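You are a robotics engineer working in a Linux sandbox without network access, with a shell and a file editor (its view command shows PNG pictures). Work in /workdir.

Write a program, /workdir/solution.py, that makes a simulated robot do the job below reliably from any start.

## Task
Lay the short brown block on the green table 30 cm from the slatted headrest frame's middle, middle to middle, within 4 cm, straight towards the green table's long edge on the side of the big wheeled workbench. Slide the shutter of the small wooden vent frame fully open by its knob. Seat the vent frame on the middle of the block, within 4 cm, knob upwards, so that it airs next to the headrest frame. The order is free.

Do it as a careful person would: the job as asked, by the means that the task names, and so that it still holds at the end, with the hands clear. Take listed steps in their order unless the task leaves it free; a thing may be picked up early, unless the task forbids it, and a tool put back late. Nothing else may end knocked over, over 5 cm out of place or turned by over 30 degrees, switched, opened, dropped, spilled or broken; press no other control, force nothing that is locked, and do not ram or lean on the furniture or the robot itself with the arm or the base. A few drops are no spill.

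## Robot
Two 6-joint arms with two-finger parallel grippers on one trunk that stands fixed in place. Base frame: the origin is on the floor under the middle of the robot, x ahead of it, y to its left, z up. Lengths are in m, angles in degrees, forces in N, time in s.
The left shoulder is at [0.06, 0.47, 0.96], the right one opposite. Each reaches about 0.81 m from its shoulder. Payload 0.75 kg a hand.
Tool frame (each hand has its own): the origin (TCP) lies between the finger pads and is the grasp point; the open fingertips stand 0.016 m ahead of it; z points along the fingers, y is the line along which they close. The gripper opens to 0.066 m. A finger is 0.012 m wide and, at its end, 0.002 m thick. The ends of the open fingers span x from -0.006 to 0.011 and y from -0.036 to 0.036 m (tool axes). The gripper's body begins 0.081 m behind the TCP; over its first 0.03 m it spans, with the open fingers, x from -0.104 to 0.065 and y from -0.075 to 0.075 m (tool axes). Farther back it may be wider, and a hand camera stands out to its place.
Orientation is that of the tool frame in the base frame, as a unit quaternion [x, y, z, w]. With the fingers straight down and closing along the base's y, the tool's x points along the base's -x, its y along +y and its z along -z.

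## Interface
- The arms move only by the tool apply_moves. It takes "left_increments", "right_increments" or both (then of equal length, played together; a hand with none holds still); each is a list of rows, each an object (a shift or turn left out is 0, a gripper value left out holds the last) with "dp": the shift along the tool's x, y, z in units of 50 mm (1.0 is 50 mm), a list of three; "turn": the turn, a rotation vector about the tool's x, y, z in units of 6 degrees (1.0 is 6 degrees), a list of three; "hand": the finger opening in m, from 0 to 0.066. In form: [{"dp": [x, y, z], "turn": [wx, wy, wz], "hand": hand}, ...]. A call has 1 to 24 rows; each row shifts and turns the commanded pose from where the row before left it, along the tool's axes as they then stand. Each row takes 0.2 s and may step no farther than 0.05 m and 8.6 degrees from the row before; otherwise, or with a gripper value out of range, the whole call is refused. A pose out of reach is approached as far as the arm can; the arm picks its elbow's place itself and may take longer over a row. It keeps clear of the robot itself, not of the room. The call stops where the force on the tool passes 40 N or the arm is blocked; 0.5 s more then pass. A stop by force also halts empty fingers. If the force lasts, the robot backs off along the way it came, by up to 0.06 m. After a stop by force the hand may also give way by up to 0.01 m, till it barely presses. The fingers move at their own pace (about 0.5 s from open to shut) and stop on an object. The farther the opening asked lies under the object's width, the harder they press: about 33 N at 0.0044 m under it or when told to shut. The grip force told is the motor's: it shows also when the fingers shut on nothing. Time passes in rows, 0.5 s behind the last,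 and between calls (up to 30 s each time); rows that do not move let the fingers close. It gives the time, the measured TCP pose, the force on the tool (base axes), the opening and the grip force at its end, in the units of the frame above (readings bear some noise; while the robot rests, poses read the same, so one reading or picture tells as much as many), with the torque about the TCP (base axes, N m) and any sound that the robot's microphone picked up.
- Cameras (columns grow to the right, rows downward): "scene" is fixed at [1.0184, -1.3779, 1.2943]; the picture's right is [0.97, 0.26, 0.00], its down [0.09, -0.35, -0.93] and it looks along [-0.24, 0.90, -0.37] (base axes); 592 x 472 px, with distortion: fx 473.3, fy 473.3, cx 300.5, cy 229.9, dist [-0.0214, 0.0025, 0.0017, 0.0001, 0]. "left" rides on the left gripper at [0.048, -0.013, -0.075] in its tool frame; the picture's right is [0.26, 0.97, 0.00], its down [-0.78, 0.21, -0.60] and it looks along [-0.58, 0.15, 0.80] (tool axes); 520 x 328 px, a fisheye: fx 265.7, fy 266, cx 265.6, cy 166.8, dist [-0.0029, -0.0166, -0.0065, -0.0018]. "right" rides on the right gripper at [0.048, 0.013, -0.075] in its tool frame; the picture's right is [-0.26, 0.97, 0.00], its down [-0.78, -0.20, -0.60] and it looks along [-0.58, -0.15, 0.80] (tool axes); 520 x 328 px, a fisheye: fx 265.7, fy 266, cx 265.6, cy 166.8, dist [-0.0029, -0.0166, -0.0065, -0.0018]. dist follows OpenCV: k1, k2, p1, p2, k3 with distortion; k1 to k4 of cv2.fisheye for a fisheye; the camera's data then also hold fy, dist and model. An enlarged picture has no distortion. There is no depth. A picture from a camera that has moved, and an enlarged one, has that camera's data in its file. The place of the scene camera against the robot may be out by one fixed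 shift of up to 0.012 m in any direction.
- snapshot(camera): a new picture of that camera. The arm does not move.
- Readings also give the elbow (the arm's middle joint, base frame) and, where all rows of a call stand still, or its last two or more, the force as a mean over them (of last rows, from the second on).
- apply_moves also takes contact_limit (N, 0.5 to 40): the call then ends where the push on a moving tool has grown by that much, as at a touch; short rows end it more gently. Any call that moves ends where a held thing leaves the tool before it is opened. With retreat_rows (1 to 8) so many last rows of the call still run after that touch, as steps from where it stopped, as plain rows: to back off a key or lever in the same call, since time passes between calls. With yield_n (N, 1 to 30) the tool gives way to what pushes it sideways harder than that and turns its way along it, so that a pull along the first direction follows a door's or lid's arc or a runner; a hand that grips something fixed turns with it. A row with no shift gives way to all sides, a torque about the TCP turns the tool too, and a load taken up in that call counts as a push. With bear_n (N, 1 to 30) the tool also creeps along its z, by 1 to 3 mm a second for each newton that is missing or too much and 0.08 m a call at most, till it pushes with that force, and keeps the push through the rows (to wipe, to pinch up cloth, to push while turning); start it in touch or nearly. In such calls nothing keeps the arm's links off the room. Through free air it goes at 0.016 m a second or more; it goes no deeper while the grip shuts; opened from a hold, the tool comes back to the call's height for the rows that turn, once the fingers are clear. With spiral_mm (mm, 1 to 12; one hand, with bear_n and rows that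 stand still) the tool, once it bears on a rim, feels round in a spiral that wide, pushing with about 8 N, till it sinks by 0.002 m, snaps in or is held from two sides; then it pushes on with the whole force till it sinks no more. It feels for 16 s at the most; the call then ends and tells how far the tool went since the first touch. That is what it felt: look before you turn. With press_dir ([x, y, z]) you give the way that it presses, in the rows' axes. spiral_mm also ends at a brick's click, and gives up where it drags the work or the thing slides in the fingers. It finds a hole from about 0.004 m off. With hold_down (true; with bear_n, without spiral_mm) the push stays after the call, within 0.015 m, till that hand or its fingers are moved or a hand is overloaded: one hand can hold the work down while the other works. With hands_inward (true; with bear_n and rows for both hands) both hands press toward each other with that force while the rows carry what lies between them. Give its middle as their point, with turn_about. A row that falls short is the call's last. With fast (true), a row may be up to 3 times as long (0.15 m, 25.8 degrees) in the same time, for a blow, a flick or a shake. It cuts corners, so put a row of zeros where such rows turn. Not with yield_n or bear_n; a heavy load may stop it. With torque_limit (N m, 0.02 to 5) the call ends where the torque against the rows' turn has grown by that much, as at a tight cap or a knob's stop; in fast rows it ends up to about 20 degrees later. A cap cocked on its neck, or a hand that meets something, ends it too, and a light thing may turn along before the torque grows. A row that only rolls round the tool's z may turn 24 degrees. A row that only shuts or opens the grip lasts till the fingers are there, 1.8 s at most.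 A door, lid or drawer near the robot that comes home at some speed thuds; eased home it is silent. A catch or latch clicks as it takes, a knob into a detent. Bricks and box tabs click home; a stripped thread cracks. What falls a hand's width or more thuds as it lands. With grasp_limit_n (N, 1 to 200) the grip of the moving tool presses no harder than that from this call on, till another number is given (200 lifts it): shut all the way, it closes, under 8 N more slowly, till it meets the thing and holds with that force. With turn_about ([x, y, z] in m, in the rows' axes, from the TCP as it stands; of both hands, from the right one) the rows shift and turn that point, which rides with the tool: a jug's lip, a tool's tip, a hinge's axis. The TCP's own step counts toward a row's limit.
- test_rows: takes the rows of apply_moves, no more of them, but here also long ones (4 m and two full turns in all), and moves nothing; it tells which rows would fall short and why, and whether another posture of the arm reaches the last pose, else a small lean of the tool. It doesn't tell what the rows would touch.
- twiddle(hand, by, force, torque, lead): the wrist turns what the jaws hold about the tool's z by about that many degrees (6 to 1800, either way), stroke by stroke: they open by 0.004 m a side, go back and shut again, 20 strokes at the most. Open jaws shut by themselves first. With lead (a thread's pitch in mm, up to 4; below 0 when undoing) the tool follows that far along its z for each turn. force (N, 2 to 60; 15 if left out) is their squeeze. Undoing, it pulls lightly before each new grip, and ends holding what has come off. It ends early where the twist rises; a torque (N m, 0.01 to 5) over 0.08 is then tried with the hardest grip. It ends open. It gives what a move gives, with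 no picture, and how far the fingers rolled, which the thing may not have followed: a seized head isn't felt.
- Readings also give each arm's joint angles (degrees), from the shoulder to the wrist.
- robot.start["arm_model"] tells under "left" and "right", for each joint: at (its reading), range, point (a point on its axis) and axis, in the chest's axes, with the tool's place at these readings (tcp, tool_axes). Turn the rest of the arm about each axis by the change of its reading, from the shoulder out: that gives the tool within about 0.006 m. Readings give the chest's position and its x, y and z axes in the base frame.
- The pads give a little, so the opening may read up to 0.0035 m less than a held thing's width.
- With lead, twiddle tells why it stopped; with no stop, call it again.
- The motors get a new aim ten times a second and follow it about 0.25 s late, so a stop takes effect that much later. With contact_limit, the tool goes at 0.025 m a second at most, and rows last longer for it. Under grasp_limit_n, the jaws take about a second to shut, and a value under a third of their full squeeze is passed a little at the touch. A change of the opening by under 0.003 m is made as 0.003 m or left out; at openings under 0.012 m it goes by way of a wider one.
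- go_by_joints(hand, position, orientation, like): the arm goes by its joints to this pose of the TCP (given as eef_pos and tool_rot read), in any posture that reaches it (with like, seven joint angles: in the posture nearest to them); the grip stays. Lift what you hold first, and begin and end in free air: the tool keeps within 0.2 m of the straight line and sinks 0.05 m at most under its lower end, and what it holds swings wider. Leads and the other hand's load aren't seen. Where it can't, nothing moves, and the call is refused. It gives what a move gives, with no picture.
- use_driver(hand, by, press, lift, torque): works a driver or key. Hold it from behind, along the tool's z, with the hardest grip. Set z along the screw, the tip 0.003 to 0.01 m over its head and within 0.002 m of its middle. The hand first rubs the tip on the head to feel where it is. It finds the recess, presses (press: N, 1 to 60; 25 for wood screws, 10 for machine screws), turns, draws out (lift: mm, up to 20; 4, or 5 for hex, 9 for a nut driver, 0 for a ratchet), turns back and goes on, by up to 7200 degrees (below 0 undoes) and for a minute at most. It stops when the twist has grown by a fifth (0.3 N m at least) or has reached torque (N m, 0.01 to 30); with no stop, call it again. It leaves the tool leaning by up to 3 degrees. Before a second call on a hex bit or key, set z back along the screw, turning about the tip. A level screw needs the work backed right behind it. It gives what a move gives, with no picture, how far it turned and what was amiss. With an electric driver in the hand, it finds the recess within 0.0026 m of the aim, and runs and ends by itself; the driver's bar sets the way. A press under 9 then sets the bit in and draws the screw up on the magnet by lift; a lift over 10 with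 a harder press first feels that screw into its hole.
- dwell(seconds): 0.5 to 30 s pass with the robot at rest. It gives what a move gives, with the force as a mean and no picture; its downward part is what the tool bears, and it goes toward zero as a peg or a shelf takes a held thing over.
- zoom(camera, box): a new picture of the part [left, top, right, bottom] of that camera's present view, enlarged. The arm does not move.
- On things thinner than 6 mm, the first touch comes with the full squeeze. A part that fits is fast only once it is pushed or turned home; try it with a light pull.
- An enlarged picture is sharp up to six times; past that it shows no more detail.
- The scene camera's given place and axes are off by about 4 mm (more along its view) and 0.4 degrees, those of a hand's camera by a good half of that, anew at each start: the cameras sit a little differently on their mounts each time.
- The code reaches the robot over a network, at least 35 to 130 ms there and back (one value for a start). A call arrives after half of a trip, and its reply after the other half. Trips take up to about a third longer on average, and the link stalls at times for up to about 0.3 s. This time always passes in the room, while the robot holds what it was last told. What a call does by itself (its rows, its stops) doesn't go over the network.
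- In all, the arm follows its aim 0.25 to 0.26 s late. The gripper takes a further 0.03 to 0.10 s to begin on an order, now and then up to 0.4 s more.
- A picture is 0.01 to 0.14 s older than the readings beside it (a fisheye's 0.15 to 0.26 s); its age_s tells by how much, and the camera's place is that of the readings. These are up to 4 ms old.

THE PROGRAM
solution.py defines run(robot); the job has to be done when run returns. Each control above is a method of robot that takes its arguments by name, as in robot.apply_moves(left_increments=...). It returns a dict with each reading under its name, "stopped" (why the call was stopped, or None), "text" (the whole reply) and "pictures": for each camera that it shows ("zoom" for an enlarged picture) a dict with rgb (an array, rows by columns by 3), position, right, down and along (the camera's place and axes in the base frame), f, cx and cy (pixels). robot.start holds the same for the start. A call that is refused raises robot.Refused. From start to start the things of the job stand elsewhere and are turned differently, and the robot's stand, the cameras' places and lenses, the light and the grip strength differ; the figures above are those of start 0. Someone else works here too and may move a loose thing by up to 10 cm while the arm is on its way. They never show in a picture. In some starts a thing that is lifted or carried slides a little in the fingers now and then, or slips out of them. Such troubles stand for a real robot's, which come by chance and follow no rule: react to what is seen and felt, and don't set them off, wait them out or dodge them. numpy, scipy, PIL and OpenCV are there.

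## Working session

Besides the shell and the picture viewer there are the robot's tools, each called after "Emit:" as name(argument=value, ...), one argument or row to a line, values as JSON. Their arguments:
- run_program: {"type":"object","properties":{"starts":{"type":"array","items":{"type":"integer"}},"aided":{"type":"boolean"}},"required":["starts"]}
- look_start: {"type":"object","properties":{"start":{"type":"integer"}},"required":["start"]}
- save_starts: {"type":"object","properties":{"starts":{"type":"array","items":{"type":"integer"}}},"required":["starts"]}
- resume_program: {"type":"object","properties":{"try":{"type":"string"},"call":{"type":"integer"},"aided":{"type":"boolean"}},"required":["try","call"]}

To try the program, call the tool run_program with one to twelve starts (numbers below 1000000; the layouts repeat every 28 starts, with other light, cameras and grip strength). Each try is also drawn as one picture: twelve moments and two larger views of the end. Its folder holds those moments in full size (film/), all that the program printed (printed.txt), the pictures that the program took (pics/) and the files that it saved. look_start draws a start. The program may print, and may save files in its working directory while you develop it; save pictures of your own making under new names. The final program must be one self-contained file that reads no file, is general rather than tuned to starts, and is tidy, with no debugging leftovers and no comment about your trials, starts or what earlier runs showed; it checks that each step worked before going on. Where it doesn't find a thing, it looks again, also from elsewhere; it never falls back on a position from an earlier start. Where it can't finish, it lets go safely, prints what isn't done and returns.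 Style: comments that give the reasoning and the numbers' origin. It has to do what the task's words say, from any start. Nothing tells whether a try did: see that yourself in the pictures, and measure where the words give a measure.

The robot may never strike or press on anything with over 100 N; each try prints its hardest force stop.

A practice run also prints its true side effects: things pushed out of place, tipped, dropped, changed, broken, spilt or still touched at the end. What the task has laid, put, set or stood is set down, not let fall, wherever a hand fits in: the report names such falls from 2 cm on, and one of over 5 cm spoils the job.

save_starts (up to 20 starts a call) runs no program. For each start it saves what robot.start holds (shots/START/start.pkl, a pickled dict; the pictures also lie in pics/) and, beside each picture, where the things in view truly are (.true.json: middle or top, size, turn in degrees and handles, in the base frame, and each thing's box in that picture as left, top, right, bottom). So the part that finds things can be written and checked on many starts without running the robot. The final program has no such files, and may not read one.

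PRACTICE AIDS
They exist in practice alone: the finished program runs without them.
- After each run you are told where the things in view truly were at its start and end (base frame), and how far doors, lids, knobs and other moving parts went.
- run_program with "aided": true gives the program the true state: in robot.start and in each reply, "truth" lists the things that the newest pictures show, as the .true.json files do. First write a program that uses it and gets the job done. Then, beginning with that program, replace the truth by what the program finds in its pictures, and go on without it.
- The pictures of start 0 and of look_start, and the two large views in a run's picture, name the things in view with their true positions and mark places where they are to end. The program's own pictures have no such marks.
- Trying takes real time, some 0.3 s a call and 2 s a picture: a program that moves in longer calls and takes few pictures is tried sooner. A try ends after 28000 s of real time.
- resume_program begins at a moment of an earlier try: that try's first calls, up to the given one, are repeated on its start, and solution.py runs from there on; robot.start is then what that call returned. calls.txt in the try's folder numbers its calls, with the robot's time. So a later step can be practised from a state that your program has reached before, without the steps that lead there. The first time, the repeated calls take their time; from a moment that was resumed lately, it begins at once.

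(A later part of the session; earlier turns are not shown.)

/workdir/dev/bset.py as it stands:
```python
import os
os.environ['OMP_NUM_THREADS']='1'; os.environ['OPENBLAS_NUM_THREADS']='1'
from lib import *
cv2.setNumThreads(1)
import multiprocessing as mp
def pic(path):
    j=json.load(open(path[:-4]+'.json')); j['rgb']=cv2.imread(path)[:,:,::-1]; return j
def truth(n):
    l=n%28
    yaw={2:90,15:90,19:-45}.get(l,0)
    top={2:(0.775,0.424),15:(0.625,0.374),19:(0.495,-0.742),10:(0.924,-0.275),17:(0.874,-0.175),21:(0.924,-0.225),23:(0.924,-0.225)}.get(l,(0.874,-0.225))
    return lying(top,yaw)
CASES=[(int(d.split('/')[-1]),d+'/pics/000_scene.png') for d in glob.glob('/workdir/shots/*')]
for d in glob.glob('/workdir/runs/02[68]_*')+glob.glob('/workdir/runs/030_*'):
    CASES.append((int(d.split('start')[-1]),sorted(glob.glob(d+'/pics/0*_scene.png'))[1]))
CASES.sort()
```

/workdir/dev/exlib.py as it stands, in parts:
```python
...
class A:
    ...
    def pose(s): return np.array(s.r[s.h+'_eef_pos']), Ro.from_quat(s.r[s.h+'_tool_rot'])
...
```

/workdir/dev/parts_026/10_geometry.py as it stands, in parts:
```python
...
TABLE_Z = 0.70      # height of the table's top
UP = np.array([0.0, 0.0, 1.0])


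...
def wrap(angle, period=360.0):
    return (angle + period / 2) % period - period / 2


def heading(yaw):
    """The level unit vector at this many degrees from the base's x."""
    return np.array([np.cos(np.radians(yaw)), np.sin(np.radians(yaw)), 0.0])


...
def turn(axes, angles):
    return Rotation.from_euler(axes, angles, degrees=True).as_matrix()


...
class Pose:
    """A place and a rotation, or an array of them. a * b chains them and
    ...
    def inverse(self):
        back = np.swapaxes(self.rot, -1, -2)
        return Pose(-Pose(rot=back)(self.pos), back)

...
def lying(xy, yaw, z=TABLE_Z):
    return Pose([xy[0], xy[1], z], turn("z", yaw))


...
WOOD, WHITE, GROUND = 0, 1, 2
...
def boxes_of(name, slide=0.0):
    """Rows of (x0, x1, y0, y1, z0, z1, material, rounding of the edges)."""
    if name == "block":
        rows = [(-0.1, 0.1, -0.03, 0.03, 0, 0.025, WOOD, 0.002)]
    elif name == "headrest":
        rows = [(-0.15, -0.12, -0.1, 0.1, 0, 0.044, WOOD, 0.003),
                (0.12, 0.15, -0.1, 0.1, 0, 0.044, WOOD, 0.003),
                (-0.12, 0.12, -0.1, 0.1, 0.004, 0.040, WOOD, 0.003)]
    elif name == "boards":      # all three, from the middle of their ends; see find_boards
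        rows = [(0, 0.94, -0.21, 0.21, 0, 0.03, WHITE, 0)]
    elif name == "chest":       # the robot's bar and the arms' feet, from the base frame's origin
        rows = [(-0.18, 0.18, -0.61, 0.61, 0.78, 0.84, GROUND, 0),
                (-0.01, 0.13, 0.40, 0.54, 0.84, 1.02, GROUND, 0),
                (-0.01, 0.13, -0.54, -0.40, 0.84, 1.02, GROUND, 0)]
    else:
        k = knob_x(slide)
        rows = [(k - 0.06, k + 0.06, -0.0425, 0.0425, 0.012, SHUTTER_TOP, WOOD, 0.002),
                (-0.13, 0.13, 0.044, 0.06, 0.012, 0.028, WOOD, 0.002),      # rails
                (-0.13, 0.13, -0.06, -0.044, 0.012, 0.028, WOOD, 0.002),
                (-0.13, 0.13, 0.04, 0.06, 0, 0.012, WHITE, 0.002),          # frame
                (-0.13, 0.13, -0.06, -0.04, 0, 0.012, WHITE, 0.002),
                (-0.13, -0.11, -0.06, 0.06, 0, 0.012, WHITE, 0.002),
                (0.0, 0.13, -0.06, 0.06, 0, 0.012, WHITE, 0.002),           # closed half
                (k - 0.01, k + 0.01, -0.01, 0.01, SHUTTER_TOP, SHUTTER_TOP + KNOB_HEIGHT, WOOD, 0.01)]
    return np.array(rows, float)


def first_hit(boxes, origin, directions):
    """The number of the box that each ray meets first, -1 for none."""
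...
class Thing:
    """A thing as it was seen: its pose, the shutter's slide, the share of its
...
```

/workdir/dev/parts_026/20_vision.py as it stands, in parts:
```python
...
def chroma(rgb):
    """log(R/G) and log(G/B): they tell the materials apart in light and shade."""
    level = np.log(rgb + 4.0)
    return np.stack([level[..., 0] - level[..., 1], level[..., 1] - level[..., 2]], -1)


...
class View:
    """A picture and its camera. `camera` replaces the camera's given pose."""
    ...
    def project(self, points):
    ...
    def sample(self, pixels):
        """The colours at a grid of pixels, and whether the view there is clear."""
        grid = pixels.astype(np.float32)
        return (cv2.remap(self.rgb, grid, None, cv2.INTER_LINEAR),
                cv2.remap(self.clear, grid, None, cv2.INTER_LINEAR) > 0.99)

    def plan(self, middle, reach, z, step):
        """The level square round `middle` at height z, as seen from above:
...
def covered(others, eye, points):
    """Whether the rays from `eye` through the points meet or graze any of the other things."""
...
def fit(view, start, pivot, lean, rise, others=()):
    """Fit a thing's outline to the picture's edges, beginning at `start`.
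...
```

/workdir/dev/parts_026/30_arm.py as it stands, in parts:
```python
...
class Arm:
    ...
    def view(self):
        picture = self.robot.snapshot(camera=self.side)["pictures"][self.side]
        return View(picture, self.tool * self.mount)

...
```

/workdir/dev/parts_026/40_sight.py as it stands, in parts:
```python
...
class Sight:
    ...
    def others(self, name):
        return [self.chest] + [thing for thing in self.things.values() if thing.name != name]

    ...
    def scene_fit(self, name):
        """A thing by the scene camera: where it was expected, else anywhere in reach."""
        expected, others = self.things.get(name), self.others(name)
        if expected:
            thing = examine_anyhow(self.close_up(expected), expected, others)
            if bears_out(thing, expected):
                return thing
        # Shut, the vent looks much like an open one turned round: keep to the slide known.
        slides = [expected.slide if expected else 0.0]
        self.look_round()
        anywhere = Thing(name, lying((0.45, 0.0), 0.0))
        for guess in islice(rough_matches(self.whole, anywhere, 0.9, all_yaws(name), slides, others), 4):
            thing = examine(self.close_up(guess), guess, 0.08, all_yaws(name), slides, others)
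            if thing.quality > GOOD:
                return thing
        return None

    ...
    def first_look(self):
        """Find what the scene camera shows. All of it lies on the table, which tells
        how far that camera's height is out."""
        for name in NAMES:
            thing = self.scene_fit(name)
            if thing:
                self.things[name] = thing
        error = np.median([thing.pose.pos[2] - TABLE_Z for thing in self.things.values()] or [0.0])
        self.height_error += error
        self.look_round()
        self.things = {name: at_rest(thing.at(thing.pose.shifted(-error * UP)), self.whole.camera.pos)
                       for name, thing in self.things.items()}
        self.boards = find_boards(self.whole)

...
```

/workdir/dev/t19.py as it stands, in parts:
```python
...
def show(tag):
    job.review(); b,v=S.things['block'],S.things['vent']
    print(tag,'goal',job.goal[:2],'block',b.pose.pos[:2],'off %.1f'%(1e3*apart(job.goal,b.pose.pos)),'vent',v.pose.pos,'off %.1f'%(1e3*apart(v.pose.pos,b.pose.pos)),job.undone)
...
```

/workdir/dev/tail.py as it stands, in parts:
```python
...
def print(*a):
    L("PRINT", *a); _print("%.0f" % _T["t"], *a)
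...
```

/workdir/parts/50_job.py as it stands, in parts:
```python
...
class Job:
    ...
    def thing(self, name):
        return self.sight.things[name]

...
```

View /workdir/dev/few.png

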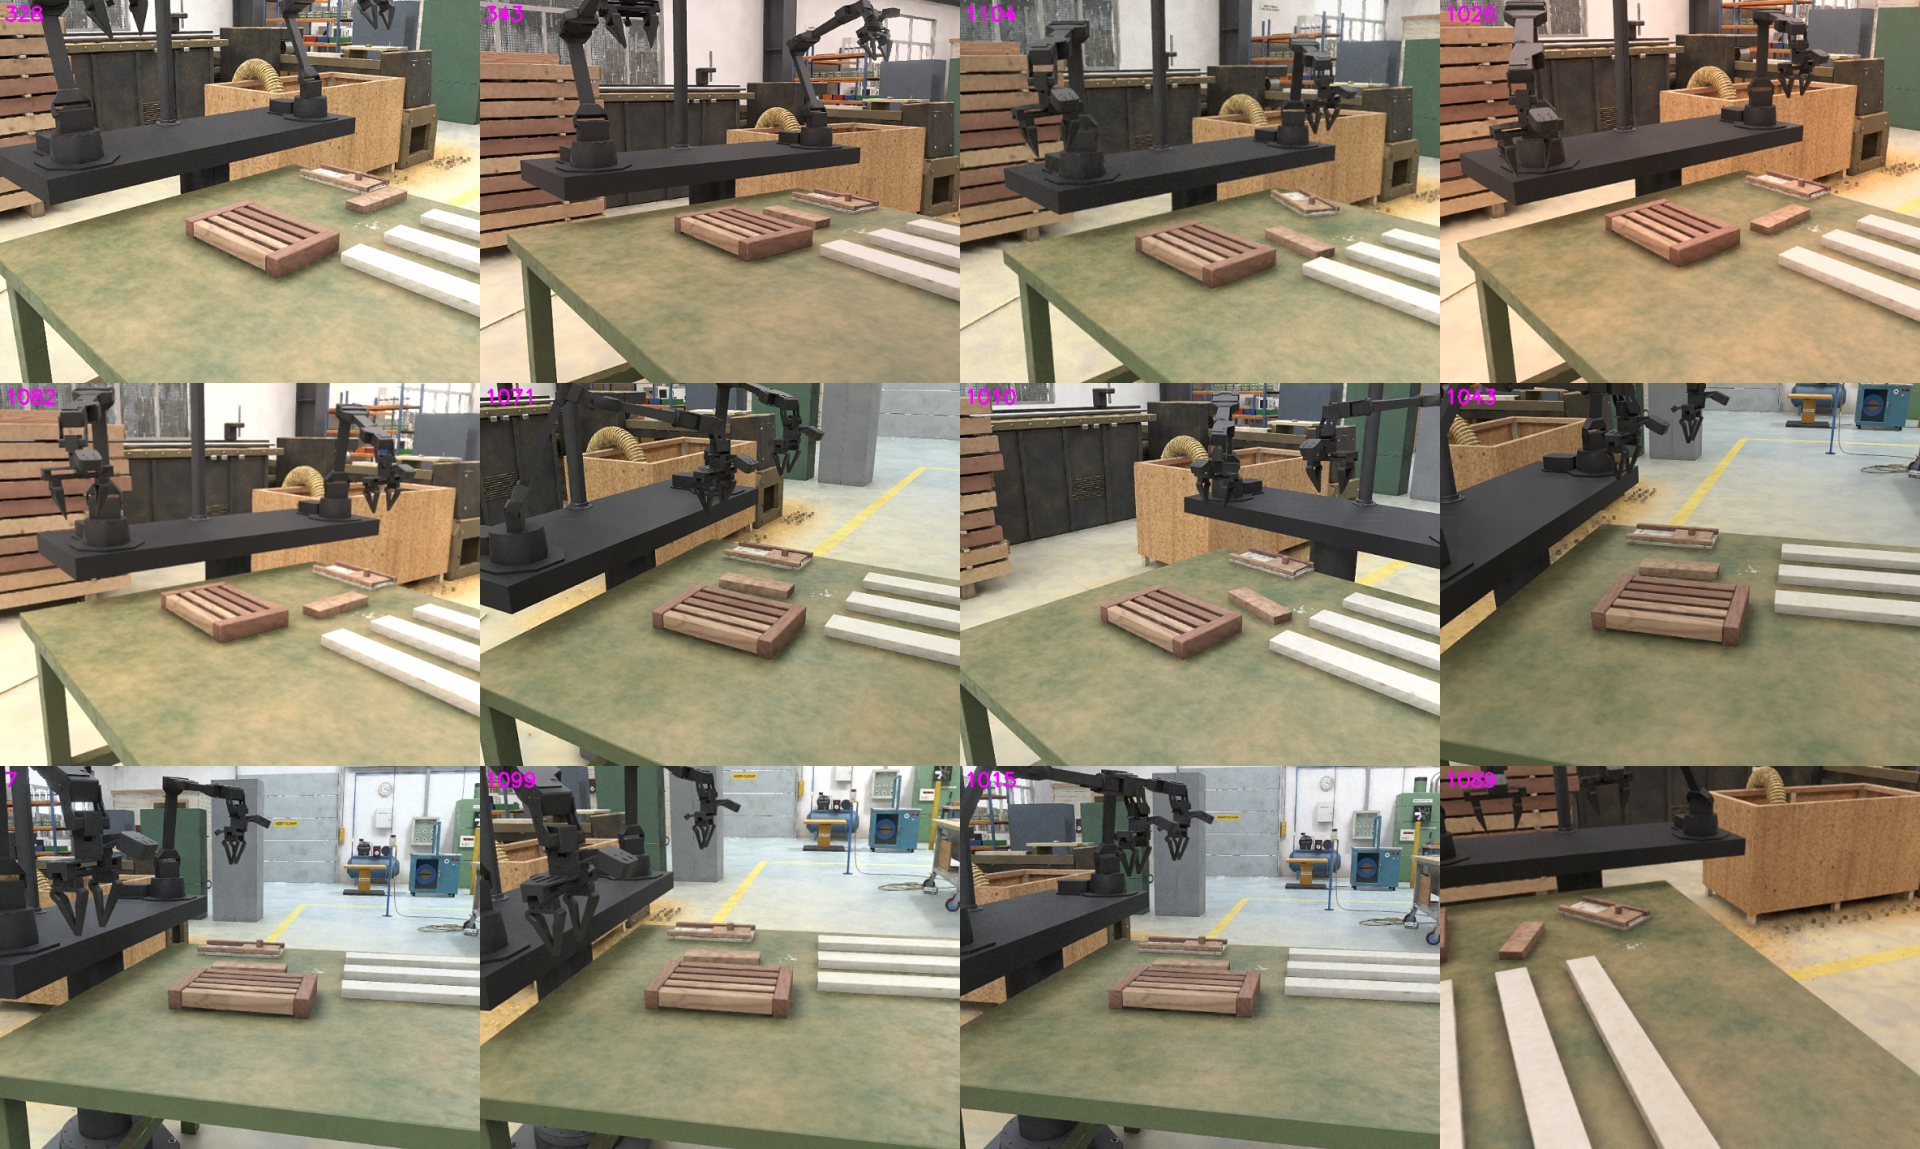

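```bash
cd /workdir; cp -r parts dev/parts_030; python3 - <<'E'
import re
p='parts/10_geometry.py'; s=open(p).read()
s=s.replace('''    elif name == "boards":      # all three, from the middle of their ends; see find_boards
        rows = [(0, 0.94, -0.21, 0.21, 0, 0.03, WHITE, 0)]
''','''    elif name == "boards":      # the three white ones, from the middle of their ends by the work area
        rows = [(0, 0.9, y - 0.0375, y + 0.0375, 0, 0.028, WHITE, 0.002) for y in (-0.163, 0, 0.163)]
''')
open(p,'w').write(s)
p='parts/20_vision.py'; s=open(p).read()
print(s[-200:])
E
cat parts/25_scene.py | head -5
cat > parts/25_scene.py <<'E'


def find_boards(view, others):
    """The frame of the three white boards, with x along them away from the work area; None
    if they don't show. They are far bluer than the top. Often only their near ends are in
    view, and from low down their flanks all but close the gaps between them."""
    step, half, top, eye = 0.008, 0.6, TABLE_Z + 0.028, view.camera.pos
    points, rgb, clear = view.plan(WORK_AREA, 1.0 + half, top, step)
    blue, weight = np.log(rgb[..., 2] + 10), (clear & ~covered(others, eye, points)).astype(np.float32)
    local_mean = cv2.GaussianBlur(blue * weight, (0, 0), 10) / (cv2.GaussianBlur(weight, (0, 0), 10) + 1e-3)
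    pale = np.tanh((blue - local_mean) / 0.2) * weight

    def match(yaw):
        """The best place at this yaw for the near 0.5 m of the boards, with the bare top round them."""
        ends = lying(WORK_AREA + 0.3 * heading(yaw), yaw)
        local, stencil = ends.inverse(), view.plan(ends.pos, half, top, step)[0]
        white = first_hit(boxes_of("boards"), local(eye), local(stencil) - local(eye)) >= 0
        near = local(stencil)[..., 0] < 0.5
        rim = (cv2.dilate(white.astype(np.uint8), np.ones((13, 13))) > 0) & ~white & near
        pattern = (white & near) / (white & near).sum() - rim / rim.sum()
        score = cv2.matchTemplate(pale, pattern.astype(np.float32), cv2.TM_CCORR)
        places = points[len(stencil) // 2:, len(stencil) // 2:][:len(score), :len(score)]
        score[(places - WORK_AREA) @ heading(yaw) < -0.25] = 0     # these would be the other ends
        return Thing("boards", lying(places[np.unravel_index(score.argmax(), score.shape)], yaw), 0.0, score.max())

    rough = sorted(map(match, range(0, 360, 4)), key=lambda thing: -thing.support)[:8]
    fits = [fit(view, thing, thing.pose.pos, 0.3, 0.003, others) for thing in rough]
    DBG[:] = [rough, fits]
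    best = max(fits, key=lambda thing: thing.support ** 2 * thing.shown)
    return lying(best.pose.pos, best.pose.yaw) if best.support > 0.5 else None
DBG = []
E
python3 - <<'E'
p='/workdir/parts/10_geometry.py'; s=open(p).read()
s=s.replace('''UP = np.array([0.0, 0.0, 1.0])
''','''WORK_AREA = np.array([0.45, 0.0, TABLE_Z])      # the middle of what the arms reach on it
UP = np.array([0.0, 0.0, 1.0])
''',1)
open(p,'w').write(s)
p='/workdir/parts/40_sight.py'; s=open(p).read()
s=s.replace('lying((0.45, 0.0), 0.0)','lying(WORK_AREA, 0.0)').replace('find_boards(self.whole)','find_boards(self.whole, self.others("boards"))')
open(p,'w').write(s)
E
cat > dev/t23.py <<'E'
from bset import *
Y={0:.017,1:.137,2:.189,3:-.031,4:.137,5:.129,6:-.103,7:.201,8:-.079,9:-.079,10:.091,11:.101,12:.129,13:-.043,14:.081,15:.111,16:-.075,17:.055,18:.165,19:-.09,20:.201,21:.177,22:-.031,23:.113,24:.057,25:-.103,26:-.055,27:-.095}
def one(c):
    n,f=c; v=View(pic(f)); t0=time.process_time(); b=find_boards(v,[Thing('chest',Pose())]); T=truth(n)*Pose([-0.13,Y[n%28],0])
    rough,fits=DBG
    rows=[[wrap(r.pose.yaw-T.yaw),*T.inverse()(r.pose.pos)[:2],r.support,wrap(t.pose.yaw-T.yaw),*T.inverse()(t.pose.pos)[:2],t.support,t.shown] for r,t in zip(rough,fits)]
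    return n,(None if b is None else [wrap(b.yaw-T.yaw),*T.inverse()(b.pos)[:2]]),np.array(rows),time.process_time()-t0
cs=[c for c in CASES if len(sys.argv)<2 or str(c[0]) in sys.argv[1:]]
with mp.Pool(2) as P: res=P.map(one,cs)
pickle.dump(res,open('t23.pkl','wb'))
for n,b,rows,t in res:
    if len(sys.argv)>1 or b is None or abs(b[0]-1.3)>1.5 or abs(b[1])>0.035 or abs(b[2])>0.025: print(n,b and np.array(b),'%.1fs'%t); print(rows)
e=np.array([r[1] for r in res if r[1] is not None]); print(len(res),len(e)); print(np.percentile(e,[0,1,10,50,90,99,100],axis=0))
E
cd dev; python3 t23.py 343 328 1026 1010 1104 7 1089
```

```text
e_offsets(lambda d: mounted(params + d).project(points), pixel,
                                        across, offset, weight, -params, spread, max(reach / 4, 0.7))
    return mounted(params).camera



def find_boards(view):
    """The frame of the three white boards: the middle of their ends by the work
    area, and x along them and the table. None if they don't show. They are
7 None 1.8s
[[ 0.    -0.494 -0.096  0.613 -3.023 -0.493 -0.114  0.285  0.793]
 [ 4.    -0.494 -0.104  0.591  1.864 -0.502 -0.095  0.146  0.808]
 [-4.    -0.494 -0.08   0.572 -5.077 -0.492 -0.099  0.216  0.795]
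 [ 8.    -0.486 -0.12   0.503 11.19  -0.488 -0.11   0.125  0.848]
 [16.    -0.582  0.52   0.499 17.312 -0.602  0.511  0.091  0.946]
 [-8.    -0.494 -0.064  0.494 -9.157 -0.503 -0.071  0.255  0.779]
 [12.    -0.59   0.536  0.489 13.07  -0.597  0.539  0.076  0.954]
 [20.    -0.582  0.512  0.465 19.12  -0.603  0.506  0.059  0.955]]
328 [ 1.816 -0.023  0.029] 2.0s
[[  4.     -0.07    0.032   0.534   1.106  -0.071   0.029   0.626   0.309]
 [ -4.     -0.11    0.056   0.534   0.299  -0.119   0.033   0.541   0.356]
 [  0.     -0.094   0.04    0.534   0.928  -0.097   0.03    0.571   0.334]
 [  8.     -0.062   0.024   0.527   1.268  -0.062   0.029   0.633   0.3  ]
 [ -8.     -0.11    0.064   0.493  -0.148  -0.118   0.035   0.562   0.358]
 [ 12.     -0.062   0.016   0.489   1.816  -0.023   0.029   0.689   0.263]
 [-92.     -0.294   0.144   0.436 -94.192  -0.292   0.144   0.049   0.941]
 [-12.     -0.102   0.08    0.432  -0.924  -0.114   0.038   0.558   0.353]]
343 [ 0.654 -0.01   0.008] 1.8s
[[   4.      -0.454    0.008    0.498    4.854   -0.448    0.01     0.325    0.687]
 [   0.      -0.454    0.016    0.48     0.265   -0.442    0.007    0.478    0.71 ]
 [  -4.      -0.046    0.024    0.439    0.654   -0.01     0.008    0.945    0.305]
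 [  -8.      -0.046    0.04     0.42     0.468   -0.01     0.009    0.916    0.303]
 [   8.      -0.086   -0.       0.4      1.473   -0.087    0.001    0.564    0.376]
 [  12.      -0.102   -0.       0.391    9.604   -0.11     0.011    0.342    0.38 ]
 [-160.      -0.206   -0.08     0.377 -159.158   -0.224   -0.079    0.184    0.616]
 [-164.      -0.198   -0.088    0.377 -163.791   -0.18    -0.096    0.218    0.613]]
1010 [ 0.251 -0.008  0.033] 2.0s
[[ -2.     -0.014   0.04    0.759   0.438  -0.007   0.031   0.962   0.349]
 [  2.     -0.014   0.032   0.755   0.539  -0.006   0.03    0.96    0.348]
 [ -6.     -0.022   0.048   0.685   0.35   -0.007   0.031   0.968   0.349]
 [  6.     -0.014   0.024   0.674   0.625  -0.006   0.03    0.969   0.348]
 [ 10.     -0.11   -0.008   0.608   1.938  -0.111   0.022   0.66    0.453]
 [-10.     -0.046   0.064   0.566   0.251  -0.008   0.033   0.977   0.35 ]
 [ 14.     -0.118  -0.024   0.502   2.365  -0.117   0.019   0.641   0.46 ]
 [-14.     -0.046   0.072   0.42    0.046  -0.008   0.033   0.949   0.351]]
1026 [ 1.472 -0.064  0.029] 1.9s
[[  0.     -0.086   0.036   0.54    1.643  -0.066   0.029   0.706   0.324]
 [ -4.     -0.078   0.044   0.533   1.472  -0.064   0.029   0.713   0.323]
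 [  4.     -0.086   0.028   0.519   1.868  -0.066   0.027   0.7     0.324]
 [ -8.     -0.07    0.06    0.48    1.243  -0.063   0.031   0.708   0.322]
 [  8.     -0.086   0.012   0.452   2.683  -0.086   0.022   0.632   0.346]
 [-12.     -0.494  -0.58    0.411 -13.631  -0.492  -0.572   0.068   0.551]
 [-92.     -0.782  -0.156   0.404 -90.567  -0.809  -0.145   0.542   0.267]
 [116.     -0.142   0.948   0.403 117.321  -0.135   0.951   0.354   0.333]]
1089 [ 1.653 -0.01  -0.001] 1.9s
[[ 0.    -0.006  0.008  0.979  1.701 -0.01  -0.001  0.771  0.533]
 [ 4.    -0.006  0.     0.925  1.742 -0.01  -0.001  0.792  0.533]
 [-4.    -0.014  0.032  0.855  1.653 -0.01  -0.001  0.804  0.534]
 [ 8.     0.002 -0.016  0.77   1.755 -0.009 -0.001  0.75   0.533]
 [-8.    -0.062  0.056  0.635  1.494 -0.06  -0.001  0.669  0.577]
 [12.    -0.006 -0.032  0.547  1.938 -0.009 -0.002  0.79   0.535]
 [92.     0.146  0.616  0.518 94.222  0.165  0.605  0.359  0.544]
 [88.     0.13   0.608  0.512 91.078  0.158  0.613  0.336  0.512]]
1104 None 1.9s
[[ -4.     -0.462  -0.112   0.569  -0.024  -0.459  -0.126   0.303   0.797]
 [  0.     -0.462  -0.128   0.567   1.732  -0.434  -0.141   0.323   0.777]
 [  4.     -0.462  -0.136   0.518   4.888  -0.437  -0.129   0.167   0.752]
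 [ -8.     -0.454  -0.096   0.485  -0.856  -0.43   -0.118   0.282   0.775]
 [  8.     -0.462  -0.152   0.451   5.999  -0.438  -0.139   0.162   0.753]
 [-84.     -0.782  -0.216   0.45  -84.252  -0.805  -0.218   0.339   0.362]
 [116.     -0.134   0.952   0.448 117.387  -0.115   0.962   0.528   0.274]
 [-88.     -0.758  -0.2     0.427 -85.84   -0.801  -0.203   0.322   0.365]]
7 5
[[ 0.251 -0.064 -0.001]
 [ 0.267 -0.063 -0.   ]
 [ 0.413 -0.048  0.003]
 [ 1.472 -0.01   0.029]
 [ 1.751 -0.009  0.031]
 [ 1.81  -0.008  0.032]
 [ 1.816 -0.008  0.033]]
```

```bash
cd /workdir/dev; cat > t24.py <<'E'
from bset import *
Y={0:.017,1:.137,2:.189,3:-.031,4:.137,5:.129,6:-.103,7:.201,8:-.079,9:-.079,10:.091,11:.101,12:.129,13:-.043,14:.081,15:.111,16:-.075,17:.055,18:.165,19:-.09,20:.201,21:.177,22:-.031,23:.113,24:.057,25:-.103,26:-.055,27:-.095}
R=[]
for n,f in CASES:
    v=View(pic(f)); T=truth(n)*Pose([-0.135,Y[n%28],0],turn('z',1.2))
    def at(xs,ys,z):
        rgb,c=v.sample(v.project(T([[(x,y,z) for x in xs] for y in ys]))); rgb=rgb[c]
        return np.stack([np.log(rgb[:,2]+10),*chroma(rgb).T],-1)
    w=at(np.arange(0.03,0.5,0.01),[-0.163,0,0.163],0.028)
    g=at(np.arange(-0.45,-0.03,0.01),np.arange(-0.3,0.3,0.01),0.0)
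    m=np.median(g,0)
    R.append([n,*m,*(np.median(w,0)-m),*(np.percentile(g,[10,90],axis=0)[:,0]-m[0])])
R=np.array(R); print(np.percentile(R,[0,1,10,50,90,99,100],axis=0))
E
python3 t24.py
```

```text
[[   0.       4.346   -0.016    0.128    0.167   -0.143   -0.266   -0.834    0.082]
 [   1.83     4.463    0.005    0.141    0.335   -0.138   -0.257   -0.74     0.099]
 [  18.3      4.544    0.019    0.201    0.623   -0.068   -0.23    -0.582    0.141]
 [1027.5      4.668    0.054    0.259    0.755   -0.025   -0.207   -0.454    0.23 ]
 [1100.7      4.826    0.106    0.306    0.807   -0.014   -0.146   -0.324    0.321]
 [1117.17     5.023    0.181    0.348    0.852   -0.006   -0.113   -0.218    0.448]
 [1119.       5.032    0.204    0.355    0.972   -0.004   -0.066   -0.2      0.606]]
```

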